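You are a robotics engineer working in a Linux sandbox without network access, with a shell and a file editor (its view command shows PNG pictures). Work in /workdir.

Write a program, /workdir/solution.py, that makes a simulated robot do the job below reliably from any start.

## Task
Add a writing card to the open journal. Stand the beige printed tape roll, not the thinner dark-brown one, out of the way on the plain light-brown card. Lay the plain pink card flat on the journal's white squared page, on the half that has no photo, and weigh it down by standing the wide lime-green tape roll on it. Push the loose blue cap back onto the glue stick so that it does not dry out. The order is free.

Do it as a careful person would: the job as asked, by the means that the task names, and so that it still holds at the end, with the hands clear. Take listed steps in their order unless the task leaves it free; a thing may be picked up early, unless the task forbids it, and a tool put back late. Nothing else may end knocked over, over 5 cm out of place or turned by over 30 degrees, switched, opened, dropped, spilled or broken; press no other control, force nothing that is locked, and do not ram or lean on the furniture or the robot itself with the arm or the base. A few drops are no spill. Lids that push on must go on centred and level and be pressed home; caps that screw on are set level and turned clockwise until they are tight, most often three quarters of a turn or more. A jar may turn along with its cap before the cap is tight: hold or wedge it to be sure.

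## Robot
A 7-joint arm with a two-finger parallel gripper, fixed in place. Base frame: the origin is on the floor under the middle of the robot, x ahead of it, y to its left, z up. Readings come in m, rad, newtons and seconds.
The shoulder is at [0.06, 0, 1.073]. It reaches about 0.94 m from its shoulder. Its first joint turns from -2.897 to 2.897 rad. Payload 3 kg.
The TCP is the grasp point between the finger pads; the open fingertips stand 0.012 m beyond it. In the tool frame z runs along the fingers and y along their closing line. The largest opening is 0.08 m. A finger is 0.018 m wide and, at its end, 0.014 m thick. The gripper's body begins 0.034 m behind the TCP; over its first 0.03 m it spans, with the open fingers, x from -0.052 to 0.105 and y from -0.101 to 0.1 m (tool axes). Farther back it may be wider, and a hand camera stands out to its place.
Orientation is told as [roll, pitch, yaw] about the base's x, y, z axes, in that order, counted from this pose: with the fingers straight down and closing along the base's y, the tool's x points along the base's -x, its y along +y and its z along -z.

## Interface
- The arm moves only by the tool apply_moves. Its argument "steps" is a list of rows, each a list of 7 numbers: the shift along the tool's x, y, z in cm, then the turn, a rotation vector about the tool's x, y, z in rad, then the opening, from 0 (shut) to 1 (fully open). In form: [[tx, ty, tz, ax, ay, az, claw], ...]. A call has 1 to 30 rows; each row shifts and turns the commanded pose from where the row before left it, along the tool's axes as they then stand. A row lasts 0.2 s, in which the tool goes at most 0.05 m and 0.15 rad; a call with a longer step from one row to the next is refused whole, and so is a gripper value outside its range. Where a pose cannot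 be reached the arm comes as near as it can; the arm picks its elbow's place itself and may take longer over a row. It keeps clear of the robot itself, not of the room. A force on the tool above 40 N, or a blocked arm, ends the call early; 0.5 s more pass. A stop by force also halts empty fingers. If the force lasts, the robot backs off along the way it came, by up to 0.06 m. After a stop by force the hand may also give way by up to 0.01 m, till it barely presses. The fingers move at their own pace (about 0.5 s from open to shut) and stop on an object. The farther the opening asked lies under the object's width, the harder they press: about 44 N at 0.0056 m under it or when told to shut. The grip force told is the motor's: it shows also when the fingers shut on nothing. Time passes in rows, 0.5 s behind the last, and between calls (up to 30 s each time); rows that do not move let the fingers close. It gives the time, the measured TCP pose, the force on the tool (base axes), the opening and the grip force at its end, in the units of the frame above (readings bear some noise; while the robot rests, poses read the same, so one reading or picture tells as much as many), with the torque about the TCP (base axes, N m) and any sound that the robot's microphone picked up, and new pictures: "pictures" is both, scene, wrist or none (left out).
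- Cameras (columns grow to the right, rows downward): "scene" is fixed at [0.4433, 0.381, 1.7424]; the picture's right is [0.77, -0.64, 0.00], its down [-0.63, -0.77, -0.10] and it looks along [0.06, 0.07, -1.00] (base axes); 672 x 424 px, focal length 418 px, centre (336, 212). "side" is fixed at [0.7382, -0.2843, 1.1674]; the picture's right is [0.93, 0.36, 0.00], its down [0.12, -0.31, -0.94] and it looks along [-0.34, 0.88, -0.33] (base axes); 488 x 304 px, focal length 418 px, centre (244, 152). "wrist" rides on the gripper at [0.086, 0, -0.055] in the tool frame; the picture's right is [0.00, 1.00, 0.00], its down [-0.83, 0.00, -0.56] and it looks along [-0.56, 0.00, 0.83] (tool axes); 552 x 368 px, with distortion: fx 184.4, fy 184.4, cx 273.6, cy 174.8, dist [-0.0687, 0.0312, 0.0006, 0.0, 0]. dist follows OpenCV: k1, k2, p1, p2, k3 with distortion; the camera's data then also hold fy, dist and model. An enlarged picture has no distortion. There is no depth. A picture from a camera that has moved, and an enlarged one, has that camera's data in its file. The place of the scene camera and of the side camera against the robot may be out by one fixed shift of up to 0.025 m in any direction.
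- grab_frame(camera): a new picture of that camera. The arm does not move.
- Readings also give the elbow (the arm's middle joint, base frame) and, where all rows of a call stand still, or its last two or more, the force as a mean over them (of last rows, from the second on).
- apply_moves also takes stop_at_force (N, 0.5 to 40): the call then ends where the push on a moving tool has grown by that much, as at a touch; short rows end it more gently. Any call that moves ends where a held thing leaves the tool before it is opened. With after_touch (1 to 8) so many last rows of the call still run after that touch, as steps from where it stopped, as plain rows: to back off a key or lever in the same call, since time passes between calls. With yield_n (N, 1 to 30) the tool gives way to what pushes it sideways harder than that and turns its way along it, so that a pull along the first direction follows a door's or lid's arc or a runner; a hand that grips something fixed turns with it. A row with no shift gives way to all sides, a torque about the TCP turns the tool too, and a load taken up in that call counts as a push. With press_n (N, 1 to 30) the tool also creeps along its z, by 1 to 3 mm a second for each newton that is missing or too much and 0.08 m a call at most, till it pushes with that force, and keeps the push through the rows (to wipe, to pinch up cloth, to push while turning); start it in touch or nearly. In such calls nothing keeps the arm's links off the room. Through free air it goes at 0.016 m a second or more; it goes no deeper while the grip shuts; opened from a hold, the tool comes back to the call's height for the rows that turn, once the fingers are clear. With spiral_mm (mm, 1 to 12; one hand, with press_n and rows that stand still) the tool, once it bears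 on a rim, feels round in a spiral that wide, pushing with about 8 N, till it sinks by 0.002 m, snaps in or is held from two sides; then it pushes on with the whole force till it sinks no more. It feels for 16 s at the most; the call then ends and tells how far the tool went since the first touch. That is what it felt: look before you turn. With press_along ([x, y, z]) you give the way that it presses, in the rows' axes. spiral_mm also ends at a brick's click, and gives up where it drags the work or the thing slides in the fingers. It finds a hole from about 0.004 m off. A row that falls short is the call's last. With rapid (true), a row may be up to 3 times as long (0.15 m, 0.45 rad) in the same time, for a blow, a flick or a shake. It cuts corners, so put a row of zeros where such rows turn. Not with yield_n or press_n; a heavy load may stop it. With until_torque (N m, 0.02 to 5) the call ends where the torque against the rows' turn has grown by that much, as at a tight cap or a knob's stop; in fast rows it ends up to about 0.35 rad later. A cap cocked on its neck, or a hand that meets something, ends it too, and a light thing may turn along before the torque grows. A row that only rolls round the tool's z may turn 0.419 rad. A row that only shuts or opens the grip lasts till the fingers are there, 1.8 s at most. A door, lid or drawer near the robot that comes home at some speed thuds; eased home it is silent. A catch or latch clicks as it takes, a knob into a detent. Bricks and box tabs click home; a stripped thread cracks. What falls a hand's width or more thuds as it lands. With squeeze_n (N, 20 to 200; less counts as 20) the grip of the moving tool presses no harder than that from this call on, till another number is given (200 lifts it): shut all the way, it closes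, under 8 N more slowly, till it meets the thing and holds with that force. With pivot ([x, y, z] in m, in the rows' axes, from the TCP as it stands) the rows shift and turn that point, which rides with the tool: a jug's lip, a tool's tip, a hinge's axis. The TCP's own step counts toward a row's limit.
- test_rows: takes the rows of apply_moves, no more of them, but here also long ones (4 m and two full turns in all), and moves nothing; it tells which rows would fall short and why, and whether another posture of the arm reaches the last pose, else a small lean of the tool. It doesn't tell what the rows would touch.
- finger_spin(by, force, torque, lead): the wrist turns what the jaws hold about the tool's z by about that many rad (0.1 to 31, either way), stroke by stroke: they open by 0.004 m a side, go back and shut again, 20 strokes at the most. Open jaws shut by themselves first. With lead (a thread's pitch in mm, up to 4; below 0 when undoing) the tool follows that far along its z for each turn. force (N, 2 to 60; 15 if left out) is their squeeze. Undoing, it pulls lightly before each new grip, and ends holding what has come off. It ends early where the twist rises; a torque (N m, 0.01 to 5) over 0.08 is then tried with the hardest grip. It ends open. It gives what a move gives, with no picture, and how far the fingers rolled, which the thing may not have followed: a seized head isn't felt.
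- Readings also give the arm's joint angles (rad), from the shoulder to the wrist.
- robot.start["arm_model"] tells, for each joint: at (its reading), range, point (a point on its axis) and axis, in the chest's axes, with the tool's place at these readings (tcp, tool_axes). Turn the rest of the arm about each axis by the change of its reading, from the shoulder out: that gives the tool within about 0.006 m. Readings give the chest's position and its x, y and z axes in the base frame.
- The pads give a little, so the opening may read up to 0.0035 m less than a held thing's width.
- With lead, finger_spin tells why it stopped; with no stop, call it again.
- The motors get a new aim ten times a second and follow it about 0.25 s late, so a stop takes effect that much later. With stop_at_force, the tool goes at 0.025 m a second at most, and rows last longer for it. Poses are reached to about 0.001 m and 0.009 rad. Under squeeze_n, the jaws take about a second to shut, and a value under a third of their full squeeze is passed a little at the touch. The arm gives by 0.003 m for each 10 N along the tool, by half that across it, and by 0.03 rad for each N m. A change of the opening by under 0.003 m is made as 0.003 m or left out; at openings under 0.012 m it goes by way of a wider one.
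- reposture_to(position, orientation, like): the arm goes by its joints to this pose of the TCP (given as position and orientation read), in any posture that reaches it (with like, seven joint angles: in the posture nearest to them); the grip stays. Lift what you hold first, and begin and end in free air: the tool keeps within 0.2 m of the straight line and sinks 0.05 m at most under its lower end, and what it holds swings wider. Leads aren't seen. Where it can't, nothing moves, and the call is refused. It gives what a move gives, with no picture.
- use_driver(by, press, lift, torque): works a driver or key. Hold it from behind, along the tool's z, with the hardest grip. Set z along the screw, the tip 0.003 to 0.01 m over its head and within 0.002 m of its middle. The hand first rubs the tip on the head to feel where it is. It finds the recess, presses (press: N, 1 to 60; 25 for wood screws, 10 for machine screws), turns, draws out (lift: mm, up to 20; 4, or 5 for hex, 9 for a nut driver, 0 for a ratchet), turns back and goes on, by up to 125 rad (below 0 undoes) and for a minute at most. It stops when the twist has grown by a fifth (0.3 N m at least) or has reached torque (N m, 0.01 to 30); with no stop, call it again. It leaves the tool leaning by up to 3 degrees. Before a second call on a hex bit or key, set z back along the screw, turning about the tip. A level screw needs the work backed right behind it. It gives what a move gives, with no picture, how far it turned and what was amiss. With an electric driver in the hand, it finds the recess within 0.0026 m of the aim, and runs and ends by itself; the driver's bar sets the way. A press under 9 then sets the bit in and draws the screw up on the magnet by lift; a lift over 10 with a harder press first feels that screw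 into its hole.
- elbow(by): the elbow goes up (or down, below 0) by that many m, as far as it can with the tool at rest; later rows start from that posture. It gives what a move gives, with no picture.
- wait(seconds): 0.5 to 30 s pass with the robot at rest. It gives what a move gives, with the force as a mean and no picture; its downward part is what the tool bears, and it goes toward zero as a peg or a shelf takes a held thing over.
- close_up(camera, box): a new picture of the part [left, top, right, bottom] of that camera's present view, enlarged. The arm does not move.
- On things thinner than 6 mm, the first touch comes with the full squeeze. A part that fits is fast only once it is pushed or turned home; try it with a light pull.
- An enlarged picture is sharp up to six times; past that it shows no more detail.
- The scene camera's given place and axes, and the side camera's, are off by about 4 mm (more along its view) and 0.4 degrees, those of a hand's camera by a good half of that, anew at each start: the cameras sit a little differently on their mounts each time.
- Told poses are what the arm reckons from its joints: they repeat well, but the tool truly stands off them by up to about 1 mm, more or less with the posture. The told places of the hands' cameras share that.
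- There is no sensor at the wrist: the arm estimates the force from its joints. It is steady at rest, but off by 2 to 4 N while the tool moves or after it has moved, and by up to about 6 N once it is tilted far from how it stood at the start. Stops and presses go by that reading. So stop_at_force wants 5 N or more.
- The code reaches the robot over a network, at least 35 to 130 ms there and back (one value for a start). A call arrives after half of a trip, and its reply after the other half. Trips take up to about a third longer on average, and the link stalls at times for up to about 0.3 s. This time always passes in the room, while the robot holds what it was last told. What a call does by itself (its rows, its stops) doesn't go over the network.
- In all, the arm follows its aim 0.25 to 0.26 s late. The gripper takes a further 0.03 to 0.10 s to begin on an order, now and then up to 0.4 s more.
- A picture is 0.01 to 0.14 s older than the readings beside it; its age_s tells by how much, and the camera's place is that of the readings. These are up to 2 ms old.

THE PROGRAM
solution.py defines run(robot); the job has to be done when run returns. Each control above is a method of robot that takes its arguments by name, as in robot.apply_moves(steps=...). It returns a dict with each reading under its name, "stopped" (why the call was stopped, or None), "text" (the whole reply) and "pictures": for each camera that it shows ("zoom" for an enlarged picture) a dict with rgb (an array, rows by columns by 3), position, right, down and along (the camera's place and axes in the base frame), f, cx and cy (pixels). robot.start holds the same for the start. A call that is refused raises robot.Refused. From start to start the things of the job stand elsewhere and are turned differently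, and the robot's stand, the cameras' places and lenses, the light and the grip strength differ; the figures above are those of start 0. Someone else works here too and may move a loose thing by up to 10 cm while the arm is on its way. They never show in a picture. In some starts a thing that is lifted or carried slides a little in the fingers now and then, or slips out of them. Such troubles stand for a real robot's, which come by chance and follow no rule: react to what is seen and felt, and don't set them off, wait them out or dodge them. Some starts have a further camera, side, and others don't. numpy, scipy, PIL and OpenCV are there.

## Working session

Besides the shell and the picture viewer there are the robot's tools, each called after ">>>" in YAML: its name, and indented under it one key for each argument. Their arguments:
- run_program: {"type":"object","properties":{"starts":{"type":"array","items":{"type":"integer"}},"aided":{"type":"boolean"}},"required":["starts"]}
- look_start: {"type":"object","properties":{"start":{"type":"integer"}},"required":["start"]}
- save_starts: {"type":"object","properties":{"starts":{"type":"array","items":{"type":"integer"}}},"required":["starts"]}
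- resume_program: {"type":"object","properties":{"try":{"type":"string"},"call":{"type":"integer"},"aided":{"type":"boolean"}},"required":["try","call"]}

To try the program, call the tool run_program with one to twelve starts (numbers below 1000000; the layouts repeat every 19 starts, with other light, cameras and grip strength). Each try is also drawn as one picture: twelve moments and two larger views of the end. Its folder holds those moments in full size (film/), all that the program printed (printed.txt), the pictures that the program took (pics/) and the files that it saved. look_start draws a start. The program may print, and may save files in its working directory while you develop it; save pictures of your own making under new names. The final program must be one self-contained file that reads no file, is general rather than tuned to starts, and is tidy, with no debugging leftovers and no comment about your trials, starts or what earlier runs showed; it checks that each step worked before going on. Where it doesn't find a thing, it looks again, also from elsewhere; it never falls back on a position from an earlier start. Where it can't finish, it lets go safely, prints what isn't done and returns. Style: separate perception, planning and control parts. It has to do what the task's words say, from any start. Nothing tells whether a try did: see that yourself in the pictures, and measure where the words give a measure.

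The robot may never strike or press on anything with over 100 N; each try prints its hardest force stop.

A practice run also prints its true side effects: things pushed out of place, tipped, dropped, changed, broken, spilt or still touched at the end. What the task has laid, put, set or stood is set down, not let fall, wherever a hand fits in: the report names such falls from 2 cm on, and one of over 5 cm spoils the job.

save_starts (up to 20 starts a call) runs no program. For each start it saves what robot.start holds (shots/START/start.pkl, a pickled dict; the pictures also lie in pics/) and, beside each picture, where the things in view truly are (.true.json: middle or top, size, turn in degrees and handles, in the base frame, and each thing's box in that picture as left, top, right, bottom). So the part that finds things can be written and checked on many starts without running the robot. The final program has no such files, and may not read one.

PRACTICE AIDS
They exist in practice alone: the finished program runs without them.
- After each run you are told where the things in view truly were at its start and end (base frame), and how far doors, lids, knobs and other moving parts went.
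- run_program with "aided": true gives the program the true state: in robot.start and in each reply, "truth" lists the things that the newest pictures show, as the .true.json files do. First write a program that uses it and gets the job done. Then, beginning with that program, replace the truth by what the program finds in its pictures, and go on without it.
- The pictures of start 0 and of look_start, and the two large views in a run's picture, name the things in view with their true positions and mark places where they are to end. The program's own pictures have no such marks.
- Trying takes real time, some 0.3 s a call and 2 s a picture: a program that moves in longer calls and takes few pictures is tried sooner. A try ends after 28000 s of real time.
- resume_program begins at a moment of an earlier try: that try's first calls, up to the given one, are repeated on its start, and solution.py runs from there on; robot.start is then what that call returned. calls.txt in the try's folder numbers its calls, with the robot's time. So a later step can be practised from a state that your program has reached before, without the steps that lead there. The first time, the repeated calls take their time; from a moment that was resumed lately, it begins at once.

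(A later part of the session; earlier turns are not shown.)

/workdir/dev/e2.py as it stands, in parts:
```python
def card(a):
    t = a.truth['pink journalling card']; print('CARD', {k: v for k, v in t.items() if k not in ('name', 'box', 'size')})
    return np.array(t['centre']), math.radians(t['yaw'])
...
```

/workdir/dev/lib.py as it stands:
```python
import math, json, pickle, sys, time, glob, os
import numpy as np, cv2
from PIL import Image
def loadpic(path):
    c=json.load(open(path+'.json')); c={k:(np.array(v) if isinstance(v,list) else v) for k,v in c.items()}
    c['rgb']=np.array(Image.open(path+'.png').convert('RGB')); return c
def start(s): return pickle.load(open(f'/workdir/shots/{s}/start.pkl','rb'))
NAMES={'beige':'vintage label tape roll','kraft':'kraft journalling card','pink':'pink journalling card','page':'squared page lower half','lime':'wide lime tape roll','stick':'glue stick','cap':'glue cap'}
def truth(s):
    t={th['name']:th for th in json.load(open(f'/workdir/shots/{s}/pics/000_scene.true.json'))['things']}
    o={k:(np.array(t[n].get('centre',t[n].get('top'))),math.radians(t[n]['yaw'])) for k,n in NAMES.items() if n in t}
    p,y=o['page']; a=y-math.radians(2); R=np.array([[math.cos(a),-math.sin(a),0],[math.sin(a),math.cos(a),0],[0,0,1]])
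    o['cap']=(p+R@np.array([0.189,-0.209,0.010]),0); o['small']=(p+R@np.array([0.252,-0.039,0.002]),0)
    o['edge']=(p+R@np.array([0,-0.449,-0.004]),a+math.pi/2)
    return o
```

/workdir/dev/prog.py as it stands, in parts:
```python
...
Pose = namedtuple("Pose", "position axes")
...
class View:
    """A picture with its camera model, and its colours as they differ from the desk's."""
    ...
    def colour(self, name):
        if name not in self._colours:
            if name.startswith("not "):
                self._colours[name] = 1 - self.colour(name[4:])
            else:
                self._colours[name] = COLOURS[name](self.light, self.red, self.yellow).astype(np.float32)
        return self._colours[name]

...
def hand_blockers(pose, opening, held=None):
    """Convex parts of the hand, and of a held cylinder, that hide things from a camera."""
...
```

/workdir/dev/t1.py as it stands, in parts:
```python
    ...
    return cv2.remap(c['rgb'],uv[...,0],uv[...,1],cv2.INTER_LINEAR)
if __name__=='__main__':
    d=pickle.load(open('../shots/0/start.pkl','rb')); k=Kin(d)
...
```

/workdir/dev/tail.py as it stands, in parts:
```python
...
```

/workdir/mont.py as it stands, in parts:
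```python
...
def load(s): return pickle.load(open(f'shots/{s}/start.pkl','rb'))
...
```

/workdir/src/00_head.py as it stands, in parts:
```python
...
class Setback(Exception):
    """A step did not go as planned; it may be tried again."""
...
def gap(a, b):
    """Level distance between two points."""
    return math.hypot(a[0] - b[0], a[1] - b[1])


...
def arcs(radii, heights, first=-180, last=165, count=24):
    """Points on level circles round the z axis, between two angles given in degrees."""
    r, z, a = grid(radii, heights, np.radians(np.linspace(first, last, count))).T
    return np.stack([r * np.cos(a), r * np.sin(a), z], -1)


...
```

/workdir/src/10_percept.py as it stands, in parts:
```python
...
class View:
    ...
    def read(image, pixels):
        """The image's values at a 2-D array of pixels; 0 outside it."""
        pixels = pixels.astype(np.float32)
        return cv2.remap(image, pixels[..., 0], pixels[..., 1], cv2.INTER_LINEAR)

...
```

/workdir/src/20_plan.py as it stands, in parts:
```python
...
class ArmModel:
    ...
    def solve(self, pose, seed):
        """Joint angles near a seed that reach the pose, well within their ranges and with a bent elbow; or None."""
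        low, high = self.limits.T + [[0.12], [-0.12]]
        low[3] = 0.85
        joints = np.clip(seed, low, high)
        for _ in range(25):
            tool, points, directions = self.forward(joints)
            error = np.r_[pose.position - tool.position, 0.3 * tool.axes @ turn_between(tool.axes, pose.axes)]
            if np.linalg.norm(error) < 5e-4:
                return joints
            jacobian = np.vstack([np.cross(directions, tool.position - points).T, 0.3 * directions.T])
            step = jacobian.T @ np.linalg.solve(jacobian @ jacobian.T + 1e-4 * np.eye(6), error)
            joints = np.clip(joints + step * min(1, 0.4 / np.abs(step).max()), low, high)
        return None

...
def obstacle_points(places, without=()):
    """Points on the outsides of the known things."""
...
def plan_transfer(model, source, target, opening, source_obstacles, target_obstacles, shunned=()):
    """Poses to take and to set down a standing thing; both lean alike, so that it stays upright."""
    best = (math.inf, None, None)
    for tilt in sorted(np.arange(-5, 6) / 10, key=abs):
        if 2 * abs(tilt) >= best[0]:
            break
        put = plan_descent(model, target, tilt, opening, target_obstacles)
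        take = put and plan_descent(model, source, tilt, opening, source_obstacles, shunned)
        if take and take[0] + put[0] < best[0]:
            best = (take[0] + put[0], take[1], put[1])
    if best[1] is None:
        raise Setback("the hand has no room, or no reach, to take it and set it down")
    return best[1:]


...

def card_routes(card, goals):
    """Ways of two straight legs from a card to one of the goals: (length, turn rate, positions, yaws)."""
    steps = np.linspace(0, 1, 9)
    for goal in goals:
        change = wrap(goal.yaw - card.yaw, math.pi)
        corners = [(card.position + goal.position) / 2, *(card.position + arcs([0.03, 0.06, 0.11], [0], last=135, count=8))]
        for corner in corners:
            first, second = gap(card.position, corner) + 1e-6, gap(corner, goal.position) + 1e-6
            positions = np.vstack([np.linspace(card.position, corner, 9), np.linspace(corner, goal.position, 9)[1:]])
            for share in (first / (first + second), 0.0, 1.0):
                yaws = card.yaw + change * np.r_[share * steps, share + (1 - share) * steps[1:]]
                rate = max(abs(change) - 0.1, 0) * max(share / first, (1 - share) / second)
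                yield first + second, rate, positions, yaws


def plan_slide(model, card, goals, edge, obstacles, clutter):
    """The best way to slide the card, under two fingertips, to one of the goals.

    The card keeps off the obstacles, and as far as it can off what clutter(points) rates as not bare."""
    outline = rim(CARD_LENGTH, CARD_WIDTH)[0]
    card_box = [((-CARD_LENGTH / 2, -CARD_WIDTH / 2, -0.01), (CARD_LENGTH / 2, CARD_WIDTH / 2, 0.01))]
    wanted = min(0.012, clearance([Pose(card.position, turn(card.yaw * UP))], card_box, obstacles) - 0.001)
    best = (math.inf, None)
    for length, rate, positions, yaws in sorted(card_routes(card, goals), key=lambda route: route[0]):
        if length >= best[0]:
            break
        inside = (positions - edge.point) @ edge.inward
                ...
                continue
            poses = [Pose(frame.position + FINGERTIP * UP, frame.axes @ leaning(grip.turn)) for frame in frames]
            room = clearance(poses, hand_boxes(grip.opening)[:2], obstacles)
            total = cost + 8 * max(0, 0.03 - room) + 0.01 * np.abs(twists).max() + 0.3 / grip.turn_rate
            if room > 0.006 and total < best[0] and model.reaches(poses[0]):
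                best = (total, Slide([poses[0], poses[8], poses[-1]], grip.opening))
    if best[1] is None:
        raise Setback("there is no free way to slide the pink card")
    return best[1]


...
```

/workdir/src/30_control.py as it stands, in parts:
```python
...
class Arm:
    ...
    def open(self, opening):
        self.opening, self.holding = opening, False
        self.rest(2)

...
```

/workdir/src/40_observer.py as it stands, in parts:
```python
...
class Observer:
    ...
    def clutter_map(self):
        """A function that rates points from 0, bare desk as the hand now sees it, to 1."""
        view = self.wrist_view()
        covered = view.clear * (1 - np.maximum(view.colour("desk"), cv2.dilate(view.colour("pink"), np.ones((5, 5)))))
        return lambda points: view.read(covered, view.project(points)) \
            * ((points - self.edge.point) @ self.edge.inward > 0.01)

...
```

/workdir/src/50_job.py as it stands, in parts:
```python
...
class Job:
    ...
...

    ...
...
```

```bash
            self.stand_clear()
        except Setback as setback:
            print("Setback:", setback)

    def stand_clear(self):
        pose = self.arm.pose
        rise = self.eye.desk + HEADROOM + 0.03 + depth_below(pose.axes, hand_boxes(MAX_OPENING)) - pose.position[2]
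        if rise > 0:
            self.arm.shift(rise * UP, step=0.02)

    def obstacles(self, *without):
        return obstacle_points(self.eye.places, without)

    # -- getting ready

    def prepare(self):
        self.attempt(lambda: self.eye.calibrate_camera("pink card"))
        for name in ("brown card", "page", "beige roll", "lime roll", "cap", "glue stick"):
            self.attempt(lambda: self.eye.locate(name), 1)
        self.attempt(self.feel_desk)

    def feel_desk(self):
        card = self.eye.locate("pink card")
        descent = plan_descent(self.model, card.position + FINGERTIP * UP, 0.0, 0.03, self.obstacles("pink card"))
        if descent is None:
            raise Setback("the hand has no room to touch the desk")
        self.touch_card(descent[1], 0.03)
        self.eye.correct_height(self.arm.pose.position[2] - FINGERTIP)
        self.stand_clear()

    def touch_card(self, pose, opening):
        self.arm.opening = opening
        self.eye.hover(raised(pose, 0.05))
        self.arm.approach(raised(pose, 0.012))
        if not self.arm.feel(raised(pose, -0.012), step=0.001):
            raise Setback("the fingers did not find the card")

    # -- standing things

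    def plan_move(self, name, target, *around_target):
        """Poses to take a cylinder and to stand it on a point."""
        hold, source = HOLDS[name], self.eye.places[name].position
        flat = ("page", "pink card", "brown card")
        return plan_transfer(self.model, source + hold.height * UP, target + hold.height * UP, hold.opening,
                             self.obstacles(name, *flat), self.obstacles(name, *flat, *around_target),
                             self.bad_grips[name])

    def take(self, name, pose):
        """Grip a standing cylinder, looking at it from above and again from between the fingers."""
        hold, cylinder = HOLDS[name], CYLINDERS[name]
        self.arm.opening = hold.opening
        self.eye.hover(raised(pose, cylinder.height + 0.015))
        for height in (cylinder.height + 0.015, 0.0):
            seen = self.eye.glance(name)
            if seen is None or gap(seen.position, pose.position) > 0.006:
                raise Setback(f"the {name} has moved")
            pose = Pose(seen.position + hold.height * UP, pose.axes)
            try:
                self.arm.approach(pose)
            except Setback:
                self.bad_grips[name].append(pose.axes)
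                raise
        self.arm.shut(hold.squeeze)
        if abs(self.arm.width - 2 * cylinder.radius) > 0.004:
            self.arm.open(hold.opening)
            raise Setback(f"the fingers missed the {name}")
        self.origin = (name, pose)

    def carry(self, name, pose):
        """Bring the held cylinder over a pose, as low as is free."""
        hold, cylinder = HOLDS[name], CYLINDERS[name]
        reach = cylinder.radius + 0.01
        boxes = hand_boxes(2 * cylinder.radius) + [((-reach, -reach, -0.01), (reach, reach, hold.height))]
        lowest = max(self.eye.desk + CARRY_HEIGHT + hold.height, pose.position[2] + 0.02)
        poses = plan_carry(self.model, self.arm.pose, pose, boxes, self.obstacles(name), lowest)
        self.arm.go(poses[0], step=0.015)
        self.arm.go(*poses[1:])
        if self.arm.width < 2 * cylinder.radius - 0.008:
            self.arm.holding = False
            raise Setback(f"the {name} slipped out of the fingers")

    def set_down(self, name, pose):
        if gap(self.arm.pose.position, pose.position) > 0.015:
            self.carry(name, pose)
        self.arm.go(Pose(at_height(pose.position, self.arm.pose.position[2]), pose.axes))
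        if not (self.arm.feel(raised(pose, 0.004)) or self.arm.feel(raised(pose, -0.012), step=0.001)):
            raise Setback(f"the {name} met no ground")
        self.arm.open(HOLDS[name].opening)
        self.eye.places[name] = Sighting(pose.position - HOLDS[name].height * UP, 0.0, 0.0)
        self.arm.shift(0.04 * UP, step=0.015)

    def stand_on_card(self, name, card_name):
        card = self.eye.locate(card_name)
        self.eye.locate(name)
        take, put = self.plan_move(name, card.position)
        self.take(name, take)
        self.carry(name, put)
        seen = self.eye.glance(card_name, held=CYLINDERS[name])
        if seen is None or gap(seen.position, card.position) > 0.012:
            raise Setback(f"the {card_name} has moved")
        self.set_down(name, Pose(seen.position + HOLDS[name].height * UP, put.axes))

    def stands_on_card(self, name, card_name):
        roll = self.eye.locate(name)
        card = self.eye.places.get(card_name)
        if card is None or gap(card.position, roll.position) > 0.03:
            return False
        card = self.eye.glance(card_name) or self.eye.locate(card_name)
        offset = np.abs((roll.position - card.position) @ turn(card.yaw * UP))[:2]
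        return bool(np.all(offset + CYLINDERS[name].radius < [CARD_LENGTH / 2, CARD_WIDTH / 2]))

    def beige_roll_is_placed(self):
        return self.stands_on_card("beige roll", "brown card")

    def place_beige_roll(self):
        self.stand_on_card("beige roll", "brown card")

    def lime_roll_is_placed(self):
        return self.stands_on_card("lime roll", "pink card")

    def place_lime_roll(self):
        if not self.card_is_laid():
            raise Setback("the pink card is not on the page yet")
        self.stand_on_card("lime roll", "pink card")

    # -- the pink card

    def card_is_laid(self):
        card, page = self.eye.locate("pink card"), self.eye.places.get("page")
        return page is not None and gap(card.position, page.position) < 0.01 \
            and abs(wrap(card.yaw - page.yaw, math.pi / 2)) < 0.2

    def lay_card(self):
        page = self.eye.locate("page")
        card = self.eye.locate("pink card")
        if gap(card.position, page.position) < 0.05:
            self.slide_card(card, [Sighting(self.eye.ground(page.position), page.yaw, 1)], "page")
            return
        grab = self.bring_card_to_edge()
        length = self.pinch_card(grab)
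        self.put_card_down(grab.side, length)

    def slide_card(self, card, goals, *under):
        clutter = (lambda points: np.zeros(1)) if under else self.eye.clutter_map()
        slide = plan_slide(self.model, card, goals, self.eye.edge, self.obstacles("pink card", *under), clutter)
        self.touch_card(slide.poses[0], slide.opening)
        seen = self.eye.glance("pink card")
        if seen is None or gap(seen.position, card.position) > 0.004:
            raise Setback("the pink card has moved")
        self.arm.rub(slide.poses[1:], 12)
        self.eye.places["pink card"] = card._replace(position=self.eye.ground(self.arm.pose.position))
        self.arm.shift(0.015 * UP, step=0.005)

    def bring_card_to_edge(self):
        """Slide the card till one end overhangs the desk where the hand can get at it."""
        card = self.eye.places["pink card"]
        goals = edge_goals(self.model, self.eye.edge, self.bad_grabs)
        self.eye.measure_edge(min(goals, key=lambda goal: gap(goal.position, card.position), default=card).position)
        for _ in range(4):
            card, edge = self.eye.locate("pink card"), self.eye.edge
            inside = (card.position - edge.point) @ edge.inward
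            point = card.position - inside * edge.inward
            if abs(CARD_LENGTH / 2 - inside - CARD_OVERHANG) < 0.005 \
                    and abs(wrap(card.yaw - bearing(edge.inward), math.pi)) < 0.12 \
                    and all(gap(point, other) > 0.04 for other in self.bad_grabs):
                grab = plan_grab(self.model, edge, point)
                if grab:
                    return grab
            self.slide_card(card, edge_goals(self.model, edge, self.bad_grabs))
        raise Setback("the pink card does not come to lie over the edge")

    def pinch_card(self, grab):
        """Take the overhanging card by its faces and lift it; returns how far it stands out beyond the TCP."""
        arm, edge = self.arm, self.eye.edge
        card = self.eye.places["pink card"]
        yaw = bearing(edge.inward) + wrap(card.yaw - bearing(edge.inward), math.pi)
        forward, axes = heading(yaw), pitched(yaw, 0, grab.side)
        length = ((card.position - edge.point) @ edge.inward + 0.009 + FINGERTIP) + CARD_LENGTH / 2
        pinch = Pose(card.position + (CARD_LENGTH / 2 - length) * forward + 0.0005 * UP, axes)
        before = Pose(pinch.position - 0.05 * forward, axes)
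        arm.opening = 0.04
        self.eye.hover(Pose(before.position + 0.22 * UP, leaning(self.model.azimuth(before.position))))
        try:
            arm.reposture(raised(before, 0.22), grab.joints)
            arm.go(raised(before, 0.07))
            seen = self.eye.glance("pink card")
            if seen is None or gap(seen.position, card.position) > 0.005:
                raise Setback("the pink card has moved")
            arm.go(before, step=0.02)
            arm.approach(pinch)
        except Setback:
            arm.go(Pose(at_height(before.position, arm.pose.position[2]), arm.pose.axes), step=0.01)
            raise
        arm.shut(40)
        self.origin = None
        arm.go(raised(pinch, 0.02), step=0.007)
        arm.go(Pose(pinch.position + 0.045 * UP + 0.02 * forward, pitched(yaw, 0.25, grab.side)),
               Pose(pinch.position + 0.095 * UP + 0.03 * forward, pitched(yaw, LAY_PITCH, grab.side)), step=0.015)
        return length

    def put_card_down(self, side, length):
        arm, page = self.arm, self.eye.places["page"]
        middle = self.eye.ground(page.position) + 0.0005 * UP
        poses = plan_lay(middle, page.yaw, side, length, 0.03)
        boxes = hand_boxes(0) + [((-CARD_WIDTH / 2, 0, 0), (CARD_WIDTH / 2, 0, length))]
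        route = plan_carry(self.model, arm.pose, poses[0], boxes, self.obstacles("pink card"),
                           poses[0].position[2] + CARRY_HEIGHT)
        arm.go(route[0], step=0.015)
        arm.go(*route[1:])
        arm.feel(poses[0])
        arm.open(0.03)
        arm.go(*poses[1:], step=0.005, turn_step=0.06)
        self.eye.places["pink card"] = Sighting(middle, page.yaw, 0.0)
        arm.shift(0.04 * UP, step=0.015)

    # -- the glue stick

    def stick_is_capped(self):
        return "capped stick" in self.eye.places and self.eye.inspect("capped stick", self.eye.places["capped stick"].position)

    def cap_stick(self):
        arm, eye = self.arm, self.eye
        stick = eye.locate("glue stick")
        eye.locate("cap")
        take, put = self.plan_move("cap", stick.position + STICK_SHOULDER * UP, "glue stick")
        self.take("cap", take)
        self.carry("cap", raised(put, 0.015))
        home = self.centre_cap(raised(put, 0.028))
        arm.feel(raised(home, -0.003), step=0.0015)
        if arm.pose.position[2] > home.position[2] + 0.005:
            arm.shift(0.015 * UP, step=0.005)
            raise Setback("the cap caught on the stick's tip")
        for force in (15, 30):
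            arm.press_down(force, 8)
        arm.open(HOLDS["cap"].opening)
        eye.places["capped stick"] = eye.places.pop("glue stick")
        del eye.places["cap"]
        arm.shift(0.04 * UP, step=0.01)

    def centre_cap(self, pose):
        """Bring the held cap exactly over the stick; returns the pose at which it will be home."""
        arm, eye = self.arm, self.eye
        arm.go(pose, step=0.01)
        level = turn(bearing(pose.axes[:, 1]) * UP - math.pi / 2 * UP)
        for _ in range(6):
            cap, share = fit_cap(eye.wrist_view(arm.pose.position - 0.008 * UP, 0.03),
                                 Pose(arm.pose.position - HOLDS["cap"].height * UP, level), held=True)
            stick = eye.glance("glue stick", held=Cylinder(0.008, 0.02))
            if stick is None or share < 0.3:
                raise Setback("the cap and the glue stick are not to be seen together")
            miss = stick.position + STICK_SHOULDER * UP - cap.position
            if math.hypot(*miss[:2]) < 0.0005:
                return Pose(arm.pose.position + miss, pose.axes)
            arm.go(Pose(arm.pose.position + miss * [1, 1, 0], pose.axes), step=0.005)
        raise Setback("the cap does not come to rest over the glue stick")


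def run(robot):
    Job(robot).run()
E
cat > ../dev/tail.py <<'E'


# ======== dev harness (not part of the final program)
import json, pickle, time, traceback, builtins
TN={'beige roll':'vintage label tape roll','brown card':'kraft journalling card','pink card':'pink journalling card','page':'squared page lower half','lime roll':'wide lime tape roll','glue stick':'glue stick','capped stick':'glue stick','cap':'glue cap'}
LOG=open('log.txt','w'); TRUTH={}; VIEWS=[]
def L(*a): LOG.write(' '.join(str(x) for x in a)+'\n'); LOG.flush()
np.set_printoptions(precision=4,suppress=True,linewidth=200)
def print(*a): L('PRINT',*a); builtins.print(*[str(x)[:90] for x in a])
_call=Arm.call; NC=[0]
def call(self,control,**kw):
    r=_call(self,control,**kw); NC[0]+=1
    for th in r.get('truth') or []:
        if th['name'] in TN.values():
            o=TRUTH.get(th['name']); c=th.get('centre',th.get('top'))
            if o and (np.linalg.norm(np.subtract(c,o.get('centre',o.get('top'))))>0.0025 or abs(th.get('tilt',0)-o.get('tilt',0))>1): L('   TRUE',th['name'][:9],c,th['yaw'],th.get('tilt'))
            TRUTH[th['name']]=th
    if 'position' in r: L('  #%d'%NC[0],control[:5],len(kw.get('steps',[])),{k:v for k,v in kw.items() if k in('press_n','stop_at_force','squeeze_n')} or '','t',r['clock'],r['position'],'F',r['contact_force'],'w',r['grip_width'],(r['stopped'] or '')[:100])
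    else: VIEWS.append(dict(call=NC[0],pic=list(r['pictures'].values())[0],pose=tuple(self.pose),width=self.width,truth=dict(TRUTH)))
    return r
Arm.call=call
_rec=Observer.recognise
def recognise(self,view,name,near,radius):
    s=_rec(self,view,name,near,radius); t=TRUTH.get(TN[name]); VIEWS[-1].update(name=name,near=near,radius=radius,error=self.camera_error.copy())
    if s is None:
        f=find_shape(view,SHAPES[name],self.ground(near),radius,self.on_desk); L('  #%d'%NC[0],'SEE',name,'None r',radius,f and round(f[0].score,2))
    else: L('  #%d'%NC[0],'SEE',name,s.position,round(math.degrees(s.yaw),1),'score %.2f'%s.score,'' if not t else 'err %s'%((s.position-t.get('centre',t.get('top')))[:2]*1000).round(1))
    return s
Observer.recognise=recognise
def traced(cls,n,show=None):
    f=getattr(cls,n)
    def g(self,*a,**k):
        L(n,*[x for x in a if isinstance(x,str)]); r=f(self,*a,**k)
        if show: L('  ->',show(self,r))
        return r
    setattr(cls,n,g)
for n in 'take carry set_down slide_card pinch_card put_card_down cap_stick recover'.split(): traced(Job,n)
traced(Job,'plan_move',lambda s,r:[s.model.to_polar(p).round(2) for p in r]); traced(Job,'centre_cap',lambda s,r:r.position)
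traced(Observer,'locate'); traced(Observer,'calibrate_camera',lambda s,r:(s.camera_error,s.desk)); traced(Observer,'correct_height',lambda s,r:(s.camera_error,s.desk))
traced(Observer,'measure_edge',lambda s,r:(s.edge.point@s.edge.inward,math.degrees(bearing(s.edge.inward))))
_fc=fit_cap
def fit_cap(view,frame,held=False):
    f,sh=_fc(view,frame,held)
    if held:
        t=TRUTH.get('glue cap'); L('  held cap',(f.position-frame.position)@frame.axes*1000,'tilt %.1f share %.2f'%(math.degrees(turn_between(frame.axes,f.axes)[1]),sh),t and ('err',(f.position+0.014*f.axes[:,2]-t['centre'])*1000,t['tilt']))
    return f,sh
_ps=plan_slide
def plan_slide(model,*a):
    t0=time.process_time(); s=_ps(model,*a); L('  slide',s.opening,[model.to_polar(p)[3].round(2) for p in s.poses],[p.position[:2] for p in s.poses],round(time.process_time()-t0,1)); return s
_run=run
def run(robot):
    t0=time.time()
    try: _run(robot)
    except Exception: L(traceback.format_exc()); builtins.print(traceback.format_exc()[-600:])
    L('real',time.time()-t0,'cpu',time.process_time()); pickle.dump(VIEWS,open('views.pkl','wb'))
E
cat > ../build.sh <<'E'
#!/bin/bash
# build.sh [dev]: concatenate src/*.py into solution.py (dev adds the logging harness)
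cd /workdir; python3 - "$1" <<'P'
import glob,sys
s='\n\n\n'.join(open(f).read().strip('\n') for f in sorted(glob.glob('src/*.py')))+'\n'
open('dev/prog.py','w').write(s)
if sys.argv[1]=='dev': s+=open('dev/tail.py').read()
open('solution.py','w').write(s); compile(s,'solution.py','exec'); print(s.count('\n'),'lines')
P
E
chmod +x ../build.sh; ../build.sh dev; cd ../dev; cat > t12.py <<'E'
from lib import *
from prog import *
np.set_printoptions(precision=3,suppress=True,linewidth=190)
print(np.abs(pitched(0.4,0.3,1)-np.stack([np.cross(y:=heading(.4)*math.sin(.3)+UP*math.cos(.3),z:=heading(.4)*math.cos(.3)-UP*math.sin(.3)),y,z],1)).max())
for s in range(19):
    t=truth(s); m=ArmModel(start(s)); p,a=t['edge']; edge=Edge(heading(a)*(p@heading(a))+0.75*UP,heading(a)); t0=time.time()
    S=lambda k,dy=0:Sighting(at_height(t[k][0],0.75),t[k][1]+dy,1)
    pl={'brown card':S('kraft',math.pi/2),'page':S('page',math.pi/2),'beige roll':S('kraft'),'lime roll':S('lime'),'cap':S('cap'),'glue stick':S('stick')}
    g=edge_goals(m,edge,[]); e=np.cross(edge.inward,UP); es=np.array([x.position@e for x in g]); t1=time.time()
    sl=plan_slide(m,S('pink',math.pi/2),g,edge,obstacle_points(pl),lambda P:np.zeros(1)); t2=time.time()
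    f=lambda q:((q-edge.point)@np.array([e,edge.inward]).T).round(2)
    out=[]
    for n,src,dst,w in (('beige roll',S('beige'),S('kraft'),()),('lime roll',S('lime'),S('page'),()),('cap',S('cap'),Sighting(at_height(t['stick'][0],.815),0,1),('glue stick',))):
        h=HOLDS[n]; fl=('page','brown card',n)
        tk,pt=plan_transfer(m,src.position+h.height*UP,dst.position+h.height*UP,h.opening,obstacle_points(pl,fl),obstacle_points(pl,fl+w))
        out.append((round(math.acos(-tk.axes[2,2]),1),float(m.to_polar(tk)[3].round(1)),float(m.to_polar(pt)[3].round(1))))
    print(s,(es<0).sum(),es[es>0][[0,-1]],sl.opening,*[f(p.position) for p in sl.poses],'tw',m.to_polar(sl.poses[0])[3].round(1),*out,'%.1f %.1f %.1f'%(t1-t0,t2-t1,time.time()-t2))
E
python3 t12.py
```

```text
1431 lines
2.636779683484747e-16
0 0 [0.4  0.66] 0.06 [0.41 0.07] [0.42 0.04] [0.42 0.02] tw -0.3 (0.0, 0.0, 0.0) (0.2, 0.0, 0.0) (0.0, 0.0, 0.0) 0.2 0.1 0.4
1 0 [0.4  0.66] 0.06 [0.36 0.08] [0.39 0.08] [0.4  0.02] tw 1.0 (0.2, 0.0, 0.0) (0.2, 0.0, 0.0) (0.1, 0.0, 0.0) 0.1 0.2 1.1
2 0 [0.34 0.6 ] 0.06 [0.47 0.06] [0.48 0.04] [0.48 0.02] tw -1.1 (0.0, 0.0, 0.0) (0.0, 0.0, 0.0) (0.1, 0.0, 0.0) 0.1 0.1 0.2
3 0 [0.38 0.66] 0.06 [0.1  0.13] [0.24 0.07] [0.38 0.02] tw -1.4 (0.0, 0.0, 0.0) (0.2, 0.0, 0.0) (0.0, 0.0, 0.0) 0.1 0.1 0.5
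4 0 [0.4  0.66] 0.06 [0.44 0.16] [0.44 0.09] [0.44 0.02] tw 1.9 (0.2, 0.0, 0.0) (0.2, 0.0, 0.0) (0.0, 0.0, 0.0) 0.1 0.6 0.9
5 0 [0.4  0.66] 0.06 [0.38 0.14] [0.39 0.08] [0.4  0.02] tw -0.0 (0.1, 0.0, 0.0) (0.0, 0.0, 0.0) (0.0, 0.0, 0.0) 0.1 0.1 0.2
6 0 [0.34 0.62] 0.06 [0.31 0.12] [0.32 0.07] [0.34 0.02] tw 0.8 (0.0, 0.0, 0.0) (0.0, 0.0, 0.0) (0.0, -0.2, 0.0) 0.1 0.1 0.0Traceback (most recent call last):
  File "/workdir/dev/t12.py", line 10, in <module>
    sl=plan_slide(m,S('pink',math.pi/2),g,edge,obstacle_points(pl),lambda P:np.zeros(1)); t2=time.time()
  File "/workdir/dev/prog.py", line 736, in plan_slide
    raise Setback("there is no free way to slide the pink card")
prog.Setback: there is no free way to slide the pink card
```

```bash
cd /workdir/src && python3 - <<'E'
p=open('20_plan.py').read()
p=p.replace('low[3] = 0.85','low[3] = 1.0')
p=p.replace('''    if best[1] is None:
        raise Setback("there is no free way to slide the pink card")
    return best[1]
''','''    return best[1]
''').replace('to one of the goals.\n\n    The card','to one of the goals; or None.\n\n    The card')
p=p.replace('''def card_routes(''','''def roomy_goals(card, edge, obstacles):
    """Places near the card, at which the hand can twist freely."""
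    tall = obstacles[obstacles[:, 2] > card.position[2] + 0.04]
    return [card._replace(position=point) for point in card.position + arcs([0.05, 0.09], [0], count=12, last=150)
            if (point - edge.point) @ edge.inward > 0.05 and all(gap(point, other) > 0.14 for other in tall)]


def card_routes(''')
open('20_plan.py','w').write(p)
j=open('50_job.py').read()
a=j.index('    def slide_card'); b=j.index('        self.touch_card(slide.poses[0]')
j=j[:a]+'''    def slide_card(self, card, goals, *under):
        """Slide the card to one of the goals or, where the hand is too cramped for that, to a place with more room."""
        edge, obstacles = self.eye.edge, self.obstacles("pink card", *under)
        clutter = (lambda points: np.zeros(1)) if under else self.eye.clutter_map()
        slide = plan_slide(self.model, card, goals, edge, obstacles, clutter) \\
            or plan_slide(self.model, card, roomy_goals(card, edge, obstacles), edge, obstacles, clutter)
        if slide is None:
            raise Setback("there is no free way to slide the pink card")
'''+j[b:]
open('50_job.py','w').write(j)
t=open('../dev/tail.py').read().replace("L('  slide',s.opening","s and L('  slide',s.opening"); open('../dev/tail.py','w').write(t)
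t=open('../dev/t12.py').read().replace("lambda P:np.zeros(1)); t2","lambda P:np.zeros(1)) or print('roomy') or plan_slide(m,S('pink',math.pi/2),roomy_goals(S('pink',math.pi/2),edge,obstacle_points(pl)),edge,obstacle_points(pl),lambda P:np.zeros(1)); t2").replace('range(19)','range(7,19)'); open('../dev/t12.py','w').write(t)
E
../build.sh dev; cd ../dev; python3 t12.py
```

```text
1441 lines
2.636779683484747e-16
roomyTraceback (most recent call last):
  File "/workdir/dev/t12.py", line 16, in <module>
    out.append((round(math.acos(-tk.axes[2,2]),1),float(m.to_polar(tk)[3].round(1)),float(m.to_polar(pt)[3].round(1))))
                      ~~~~~~~~~^^^^^^^^^^^^^^^
ValueError: math domain error
```

>>> run_program:
  starts: [0]
  aided: true

```text
start 0: the program ran to its end; ended at 427 s after 393 calls; force stops 0; side effects: none; picture: runs/015_start0/film.png
truly, at the start (base frame, m): vintage label tape roll middle [0.449, 0.684, 0.767], turned -25.0 degrees; kraft journalling card middle [0.346, 0.486, 0.75], turned 51.0 degrees; pink journalling card middle [0.413, 0.318, 0.75], turned -154.0 degrees; squared page lower half top [0.471, 0.699, 0.754], turned 2.0 degrees; wide lime tape roll middle [0.209, 0.731, 0.766], turned 157.0 degrees; glue stick middle [0.759, 0.343, 0.79], turned 45.0 degrees
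truly, at the end (base frame, m): vintage label tape roll middle [0.346, 0.487, 0.763], turned -26.0 degrees; kraft journalling card middle [0.346, 0.486, 0.75], turned 51.0 degrees; pink journalling card middle [0.47, 0.694, 0.755], turned -179.0 degrees; squared page lower half top [0.471, 0.699, 0.754], turned 2.0 degrees; wide lime tape roll middle [0.472, 0.696, 0.771], turned 138.0 degrees; glue stick middle [0.759, 0.343, 0.79], turned 45.0 degrees; bead page marker middle [0.521, 0.642, 0.755], turned to 0.4 degrees (shut -100.0, open 100.0); squared page middle [0.471, 0.755, 0.754], turned to 180.0 degrees (shut 0.0, open 180.0); journal front cover middle [0.47, 0.755, 0.752], turned to 180.0 degrees (shut 0.0, open 180.0); bead page marker middle [0.537, 0.643, 0.755], turned to 0.4 degrees (shut -100.0, open 100.0); bedroom photo middle [0.467, 0.801, 0.755], turned 0.0 degrees; checked page middle [0.568, 0.758, 0.757], turned to -0.0 degrees (shut 0.0, open 180.0); tea-stained page middle [0.57, 0.758, 0.756], turned to -0.0 degrees (shut 0.0, open 180.0); blue page middle [0.572, 0.759, 0.755], turned to -0.0 degrees (shut 0.0, open 180.0); journal middle [0.574, 0.759, 0.752], turned 2.0 degrees; lake photo middle [0.569, 0.8, 0.757], turned -1.0 degrees
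truly, parts that move: bead page marker turns from -100 (shut) to 100 (open) degrees: 0.4 at the start, 0.4 to 0.4 on the way, 0.4 at the end; squared page turns from 0 (shut) to 180 (open) degrees: 180 at the start, 180 to 180 on the way, 180 at the end; journal front cover turns from 0 (shut) to 180 (open) degrees: 180 at the start, 180 to 180 on the way, 180 at the end; checked page turns from 0 (shut) to 180 (open) degrees: -0 at the start, -0 to -0 on the way, -0 at the end; tea-stained page turns from 0 (shut) to 180 (open) degrees: -0 at the start, -0 to -0 on the way, -0 at the end; blue page turns from 0 (shut) to 180 (open) degrees: -0 at the start, -0 to -0 on the way, -0 at the end; bead page marker turns from -100 (shut) to 100 (open) degrees: 0.4 at the start, 0.4 to 0.4 on the way, 0.4 at the end; bead page marker turns from -100 (shut) to 100 (open) degrees: 0.4 at the start, 0.4 to 0.4 on the way, 0.4 at the end
Setback: the cap has moved
Setback: the cap has moved
Setback: the cap has moved
Setback: the cap has moved
Setback: the cap has moved
Setback: the arm fell short of its aim
Setback: the beige roll is nowhere to be seen
Setback: the cap has moved
Setback: the cap has moved
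Setback: the cap has moved
Setback: the cap has moved
Setback: the cap has moved
Setback: the cap has moved
Setback: the cap has moved
Setback: the cap has moved
Setback: the cap has moved
Setback: the cap has moved
Not done: push the cap onto the glue stick
```

```bash
cd /workdir && sed -i 's/math.acos(-tk.axes\[2,2\])/math.acos(min(1,-tk.axes[2,2]))/' dev/t12.py && (cd dev; python3 t12.py); grep -v "apply [0-9]*  t .* $" runs/015_start0/log.txt | cut -c1-170 | head -135; tail -1 runs/015_start0/log.txt
```

```text
2.636779683484747e-16
roomy
7 0 [0.34 0.6 ] 0.04 [0.55 0.14] [0.52 0.14] [0.5  0.14] tw -1.2 (0.0, 0.0, 0.0) (0.0, 0.0, 0.0) (0.0, 0.0, 0.0) 0.1 1.6 0.0
8 0 [0.34 0.6 ] 0.06 [0.49 0.15] [0.5  0.08] [0.5  0.02] tw -0.8 (0.0, 0.0, 0.0) (0.0, 0.0, 0.0) (0.0, 0.0, 0.0) 0.1 0.3 0.0
roomy
9 0 [0.38 0.66] 0.06 [0.01 0.1 ] [-0.01  0.09] [-0.03  0.07] tw 0.6 (0.0, 0.0, 0.0) (0.4, 0.0, 0.0) (0.0, 0.0, 0.0) 0.1 1.6 0.8
10 0 [0.4  0.66] 0.06 [0.42 0.1 ] [0.42 0.06] [0.42 0.02] tw -1.3 (0.2, 0.0, 0.0) (0.2, 0.0, 0.0) (0.0, 0.0, 0.0) 0.1 0.2 0.7
11 0 [0.4  0.68] 0.06 [0.35 0.13] [0.38 0.07] [0.4  0.02] tw 2.1 (0.1, 0.0, 0.0) (0.1, 0.0, 0.0) (0.0, 0.0, 0.0) 0.1 0.2 0.3
12 0 [0.4  0.66] 0.06 [0.35 0.17] [0.35 0.14] [0.4  0.02] tw 2.2 (0.1, 0.0, 0.0) (0.1, 0.0, 0.0) (0.0, 0.0, 0.0) 0.1 0.3 0.3
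13 0 [0.34 0.6 ] 0.04 [0.34 0.06] [0.34 0.03] [0.36 0.02] tw 0.4 (0.0, 0.0, 0.0) (0.0, 0.0, 0.0) (0.0, 0.0, 0.0) 0.1 0.1 0.0
14 0 [0.34 0.6 ] 0.06 [0.28 0.11] [0.31 0.06] [0.34 0.02] tw -0.9 (0.0, 0.0, 0.0) (0.0, 0.0, 0.0) (0.0, 0.0, 0.0) 0.1 0.2 0.0
15 0 [0.4  0.68] 0.06 [0.34 0.07] [0.37 0.04] [0.4  0.02] tw 1.3 (0.0, 0.0, 0.0) (0.0, 0.0, 0.0) (0.0, 3.0, 0.0) 0.1 0.1 0.0
16 0 [0.4  0.68] 0.06 [0.36 0.08] [0.38 0.05] [0.4  0.02] tw 2.4 (0.1, 0.0, 0.0) (0.1, 0.0, 0.0) (0.0, 0.0, 0.0) 0.1 0.1 0.3
17 0 [0.34 0.62] 0.06 [0.46 0.06] [0.4  0.06] [0.4  0.02] tw 1.2 (0.0, 0.0, 0.0) (0.0, 0.0, 0.0) (0.1, 0.0, 0.0) 0.1 0.1 0.2
18 0 [0.4  0.66] 0.06 [0.41 0.2 ] [0.4  0.11] [0.4  0.02] tw 1.9 (0.0, 0.0, 0.0) (0.1, 0.0, 0.0) (0.0, 0.0, 0.0) 0.1 0.4 0.2
calibrate_camera pink card
locate pink card
  #3 SEE pink card [0.414  0.3183 0.75  ] 116.3 score 1.00 err [1.  0.3]
  #5 SEE pink card [0.412  0.3169 0.75  ] 116.3 score 1.00 err [-1.  -1.1]
  #7 SEE pink card [0.4141 0.3183 0.75  ] 116.3 score 1.00 err [1.1 0.3]
  #9 SEE pink card [0.4124 0.3206 0.75  ] 116.2 score 1.00 err [-0.6  2.6]
  -> (array([0.001 , 0.0015, 0.    ]), np.float64(0.7506099968929156))
locate brown card
  #12 SEE brown card [0.3448 0.487  0.7506] 141.2 score 1.00 err [-1.2  1. ]
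locate page
  #15 SEE page [0.4689 0.7005 0.7506] 91.9 score 0.53 err [-2.1  1.5]
locate beige roll
  #18 SEE beige roll None r 0.035 0.18
  #19 SEE beige roll None r 0.13 0.24
  #21 SEE beige roll None r 0.035 0.24
  #22 SEE beige roll None r 0.13 0.2
  #25 SEE beige roll [0.4484 0.6869 0.7546] -133.9 score 0.28 err [-0.6  2.9]
  #27 SEE beige roll [0.4484 0.6858 0.7546] -122.0 score 0.77 err [-0.6  1.8]
locate lime roll
  #31 SEE lime roll [0.2095 0.736  0.7506] -118.2 score 0.30 err [0.5 5. ]
locate cap
  #34 SEE cap None r 0.035 0.81
  #35 SEE cap [0.6607 0.4917 0.7506] -140.0 score 0.73 err [0.7 1.7]
locate glue stick
  #38 SEE glue stick [0.7579 0.3437 0.7506] -161.7 score 0.84 err [-1.1  0.7]
locate pink card
  #40 SEE pink card [0.4122 0.3187 0.7506] 116.3 score 1.00 err [-0.8  0.7]
  #43 apply 10 {'stop_at_force': 6} t 46.9 [0.4123, 0.3189, 0.7751] F [-0.3, -1.6, 1.0] w 0.0295 
  #44 apply 24 {'stop_at_force': 6} t 50.4 [0.413, 0.3187, 0.7628] F [0.7, -0.5, 2.6] w 0.0295 stopped in row 15: the force on the tool changed by as much as was asked; t
  #45 apply 12 {'stop_at_force': 6} t 51.7 [0.413, 0.3186, 0.7626] F [-2.3, -2.6, 6.5] w 0.0295 stopped in row 4: the force on the tool changed by as much as was asked; t
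correct_height
  -> (array([0.001 , 0.0015, 0.0005]), np.float64(0.7501))
locate beige roll
  #48 SEE beige roll [0.4484 0.6855 0.7541] -118.7 score 0.74 err [-0.6  1.5]
locate brown card
  #50 SEE brown card [0.3448 0.4869 0.7501] 141.2 score 1.00 err [-1.2  0.9]
locate beige roll
  #52 SEE beige roll [0.448  0.6848 0.7541] -119.2 score 0.99 err [-1.   0.8]
plan_move beige roll
  -> [array([ 0.79,  1.06,  0.77,  0.  , -0.  , -0.1 ]), array([ 0.56,  1.04,  0.77,  0.  ,  0.  , -0.1 ])]
take beige roll
  #55 SEE beige roll [0.448  0.6846 0.7541] -120.8 score 0.98 err [-1.   0.6]
  #56 apply 11 {'stop_at_force': 6} t 66.2 [0.4475, 0.6854, 0.7725] F [1.0, -1.4, 2.4] w 0.0799 
  #57 SEE beige roll [0.4467 0.6841 0.7541] -122.2 score 0.66 err [-2.3  0.1]
  #58 apply 1 {'stop_at_force': 6} t 67.0 [0.4475, 0.684, 0.7724] F [1.0, -1.6, 0.3] w 0.0799 
  #59 apply 3 {'squeeze_n': 30} t 69.3 [0.4475, 0.684, 0.7726] F [1.9, -1.6, 1.9] w 0.0465 
carry beige roll
   TRUE vintage l [0.448, 0.684, 0.794] -25.0 0
   TRUE vintage l [0.346, 0.487, 0.793] -26.0 0
  #62 SEE brown card [0.3451 0.4871 0.7501] 141.2 score 0.54 err [-0.9  1.1]
set_down beige roll
   TRUE vintage l [0.346, 0.488, 0.767] -26.0 0
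  #64 apply 7 {'stop_at_force': 6} t 75.2 [0.345, 0.4875, 0.7728] F [1.1, -1.2, 1.7] w 0.0465 
   TRUE vintage l [0.346, 0.487, 0.763] -26.0 0
  #65 apply 16 {'stop_at_force': 6} t 77.5 [0.3451, 0.4871, 0.7688] F [-0.8, -0.8, 2.3] w 0.0465 stopped in row 9: the force on the tool changed by as much as was asked; 
  #66 apply 12 {'stop_at_force': 6} t 78.8 [0.3451, 0.4871, 0.7688] F [-0.6, -1.2, 2.1] w 0.0465 stopped in row 4: the force on the tool changed by as much as was asked; 
locate beige roll
  #71 SEE beige roll None r 0.035 0.24
  #72 SEE beige roll [0.3456 0.4886 0.7501] -120.2 score 0.25 err [-0.4  1.6]
  #73 SEE brown card [0.3448 0.4869 0.7501] 141.2 score 0.96 err [-1.2  0.9]
locate pink card
  #75 SEE pink card [0.4124 0.3188 0.7501] 116.3 score 1.00 err [-0.6  0.8]
locate page
  #77 SEE page [0.4695 0.7004 0.7501] 91.8 score 0.68 err [-1.5  1.4]
locate pink card
  #79 SEE pink card [0.4123 0.3187 0.7501] 116.2 score 1.00 err [-0.7  0.7]
measure_edge
  -> (np.float64(0.2516231782746427), 89.94588856248173)
locate pink card
  #83 SEE pink card [0.4121 0.3186 0.7501] 116.2 score 1.00 err [-0.9  0.6]
slide_card
  slide 0.06 [np.float64(-0.28), np.float64(-0.46), np.float64(-0.64)] [array([0.4121, 0.3186]), array([0.4161, 0.2929]), array([0.42  , 0.2672])] 0.1
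  #87 apply 10 {'stop_at_force': 6} t 98.7 [0.4121, 0.319, 0.7746] F [0.2, -0.5, 4.8] w 0.0598 
  #88 apply 25 {'stop_at_force': 6} t 102.5 [0.4121, 0.3189, 0.7626] F [0.9, -0.4, 2.1] w 0.0598 stopped in row 16: the force on the tool changed by as much as was asked;
  #89 apply 13 {'stop_at_force': 6} t 103.7 [0.412, 0.3189, 0.7625] F [0.0, -1.3, 6.2] w 0.0598 stopped in row 3: the force on the tool changed by as much as was asked; t
  #90 SEE pink card [0.4123 0.3193 0.7501] 116.3 score 0.43 err [-0.7  1.3]
  #91 apply 3 {'press_n': 12} t 105.0 [0.412, 0.3191, 0.7623] F [-1.8, -2.8, 11.4] w 0.0596 
   TRUE pink jour [0.422, 0.27, 0.75] -180.0 0
  #92 apply 18 {'press_n': 12} t 109.1 [0.4215, 0.2702, 0.7622] F [-2.0, 3.0, 12.9] w 0.0598 
locate pink card
  #96 SEE pink card [0.4206 0.2686 0.7501] 89.8 score 0.82 err [-0.4  0.6]
pinch_card
  #98 repos 0  t 117.8 [0.4204, 0.1801, 0.9705] F [-1.7, -0.4, 0.3] w 0.0409 
  #100 SEE pink card [0.4208 0.2682 0.7501] 89.8 score 0.94 err [-0.2  0.2]
  #102 apply 13 {'stop_at_force': 6} t 123.8 [0.4211, 0.2293, 0.7501] F [-0.2, -1.5, -0.8] w 0.0409 
  #103 apply 3 {'squeeze_n': 40} t 125.2 [0.421, 0.2292, 0.7501] F [-0.3, -1.6, -1.4] w 0.0004 
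   TRUE pink jour [0.42, 0.268, 0.771] -179.0 0
   TRUE pink jour [0.42, 0.288, 0.819] -180.0 43
put_card_down
   TRUE pink jour [0.468, 0.713, 0.816] -177.0 43
   TRUE pink jour [0.47, 0.714, 0.79] -177.0 43
  #108 apply 7 {'stop_at_force': 6} t 134.3 [0.4704, 0.6853, 0.8158] F [0.4, -0.3, 3.9] w 0.0004 
   TRUE pink jour [0.47, 0.708, 0.784] -178.0 35
   TRUE pink jour [0.47, 0.694, 0.755] -179.0 0
locate pink card
  #114 SEE pink card [0.469  0.6939 0.7541] 91.2 score 1.00 err [-1.  -0.1]
locate lime roll
  #116 SEE lime roll [0.2076 0.7362 0.7501] -100.9 score 0.27 err [-1.4  5.2]
locate pink card
  #118 SEE pink card [0.4691 0.6941 0.7541] 91.3 score 1.00 err [-0.9  0.1]
locate pink card
  #120 SEE pink card [0.4692 0.6939 0.7541] 91.3 score 1.00 err [-0.8 -0.1]
locate lime roll
  #122 SEE lime roll [0.2084 0.7329 0.7501] -102.7 score 0.31 err [-0.6  1.9]
plan_move lime roll
  -> [array([ 0.75,  1.37,  0.77,  0.  ,  0.  , -0.2 ]), array([ 0.81,  1.04,  0.78,  0.  ,  0.  , -0.2 ])]
take lime roll
  #125 SEE lime roll [0.2066 0.7297 0.7501] -102.9 score 0.45 err [-2.4 -1.3]
  #126 apply 12 {'stop_at_force': 6} t 157.3 [0.2057, 0.7301, 0.7723] F [0.2, -1.0, 3.5] w 0.0794 
  #127 SEE lime roll [0.2069 0.7284 0.7501] -103.2 score 0.47 err [-2.1 -2.6]
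  #128 apply 1 {'stop_at_force': 6} t 158.2 [0.2066, 0.728, 0.771] F [0.1, -0.5, 1.3] w 0.0794 
  #129 apply 3 {'squeeze_n': 30} t 160.6 [0.2066, 0.728, 0.7708] F [0.3, -0.6, 1.3] w 0.0557 
carry lime roll
   TRUE wide lime [0.208, 0.73, 0.798] 157.0 0
   TRUE wide lime [0.471, 0.696, 0.797] 138.0 0
  #132 SEE pink card [0.469  0.6937 0.7541] 91.2 score 0.42 err [-1.  -0.3]
set_down lime roll
   TRUE wide lime [0.471, 0.696, 0.775] 138.0 0
  #134 apply 6 {'stop_at_force': 6} t 166.5 [0.4693, 0.6937, 0.7802] F [-0.4, -1.9, 1.0] w 0.0557 
   TRUE wide lime [0.472, 0.696, 0.771] 138.0 0
  #135 apply 17 {'stop_at_force': 6} t 168.9 [0.4693, 0.6938, 0.7757] F [-1.1, -1.1, 3.2] w 0.0553 stopped in row 9: the force on the tool changed by as much as was asked
  #136 apply 12 {'stop_at_force': 6} t 170.8 [0.4694, 0.6938, 0.7757] F [-0.5, -1.2, 3.7] w 0.0553 stopped in row 7: the force on the tool changed by as much as was asked
locate lime roll
  #141 SEE lime roll [0.4692 0.696  0.7541] -119.8 score 0.32 err [-2.8  0. ]
  #142 SEE pink card [0.469  0.6941 0.7541] 91.2 score 0.54 err [-1.   0.1]
cap_stick
locate glue stick
  #144 SEE glue stick [0.7585 0.3439 0.7501] -154.8 score 0.77 err [-0.5  0.9]
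locate cap
  #146 SEE cap [0.6621 0.4933 0.7501] -140.0 score 0.72 err [2.1 3.3]
plan_move cap glue stick
  -> [array([ 0.78,  0.69,  0.77,  0.  , -0.  , -0.1 ]), array([ 0.78,  0.46,  0.84,  0.  ,  0.  , -0.1 ])]
take cap
  #149 SEE cap None r 0.02 0.8
PRINT Setback: the cap has moved
real 354.7618668079376 cpu 16.240809929
```

```bash
cd /workdir/dev && cat > v.py <<'E'
"""v.py run calls... : show the views of a run; with -c colour maps"""
from lib import *
from prog import *
def views(run): return {e['call']:e for e in pickle.load(open(glob.glob(f'/workdir/runs/{run}*')[0]+'/views.pkl','rb'))}
def mk(e,held=None): 
    P=Pose(*e['pose']); return View(e['pic'],P.axes@e.get('error',np.zeros(3)),hand_blockers(P,e['width'],held))
if __name__=='__main__':
    a=sys.argv[1:]; cols=[x[2:] for x in a if x.startswith('-c')]; a=[x for x in a if not x.startswith('-c')]
    V=views(a[0]); ims=[]
    for c in a[1:]:
        e=V[int(c)]; im=cv2.resize(e['pic']['rgb'],(480,320),interpolation=cv2.INTER_AREA); cv2.putText(im,c+' '+e.get('name',''),(3,14),0,0.5,(255,255,0),1); ims.append(im)
        for k in cols:
            v=mk(e); ch=[v.colour(n)*(0.4+0.6*v.clear) for n in k.split(',')]; ch+=[0*ch[0]]*(3-len(ch)); ims.append(cv2.resize((np.dstack(ch)*255).astype(np.uint8),(480,320)))
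    n=4 if len(ims)>3 else len(ims)
    while len(ims)%n: ims.append(0*ims[0])
    Image.fromarray(np.vstack([np.hstack(ims[i:i+n]) for i in range(0,len(ims),n)])).save('/workdir/view/out.png')
E
python3 v.py 015 18 71 116 125 146 149 -ctan,lime,hole
```

```text
(no output)
```

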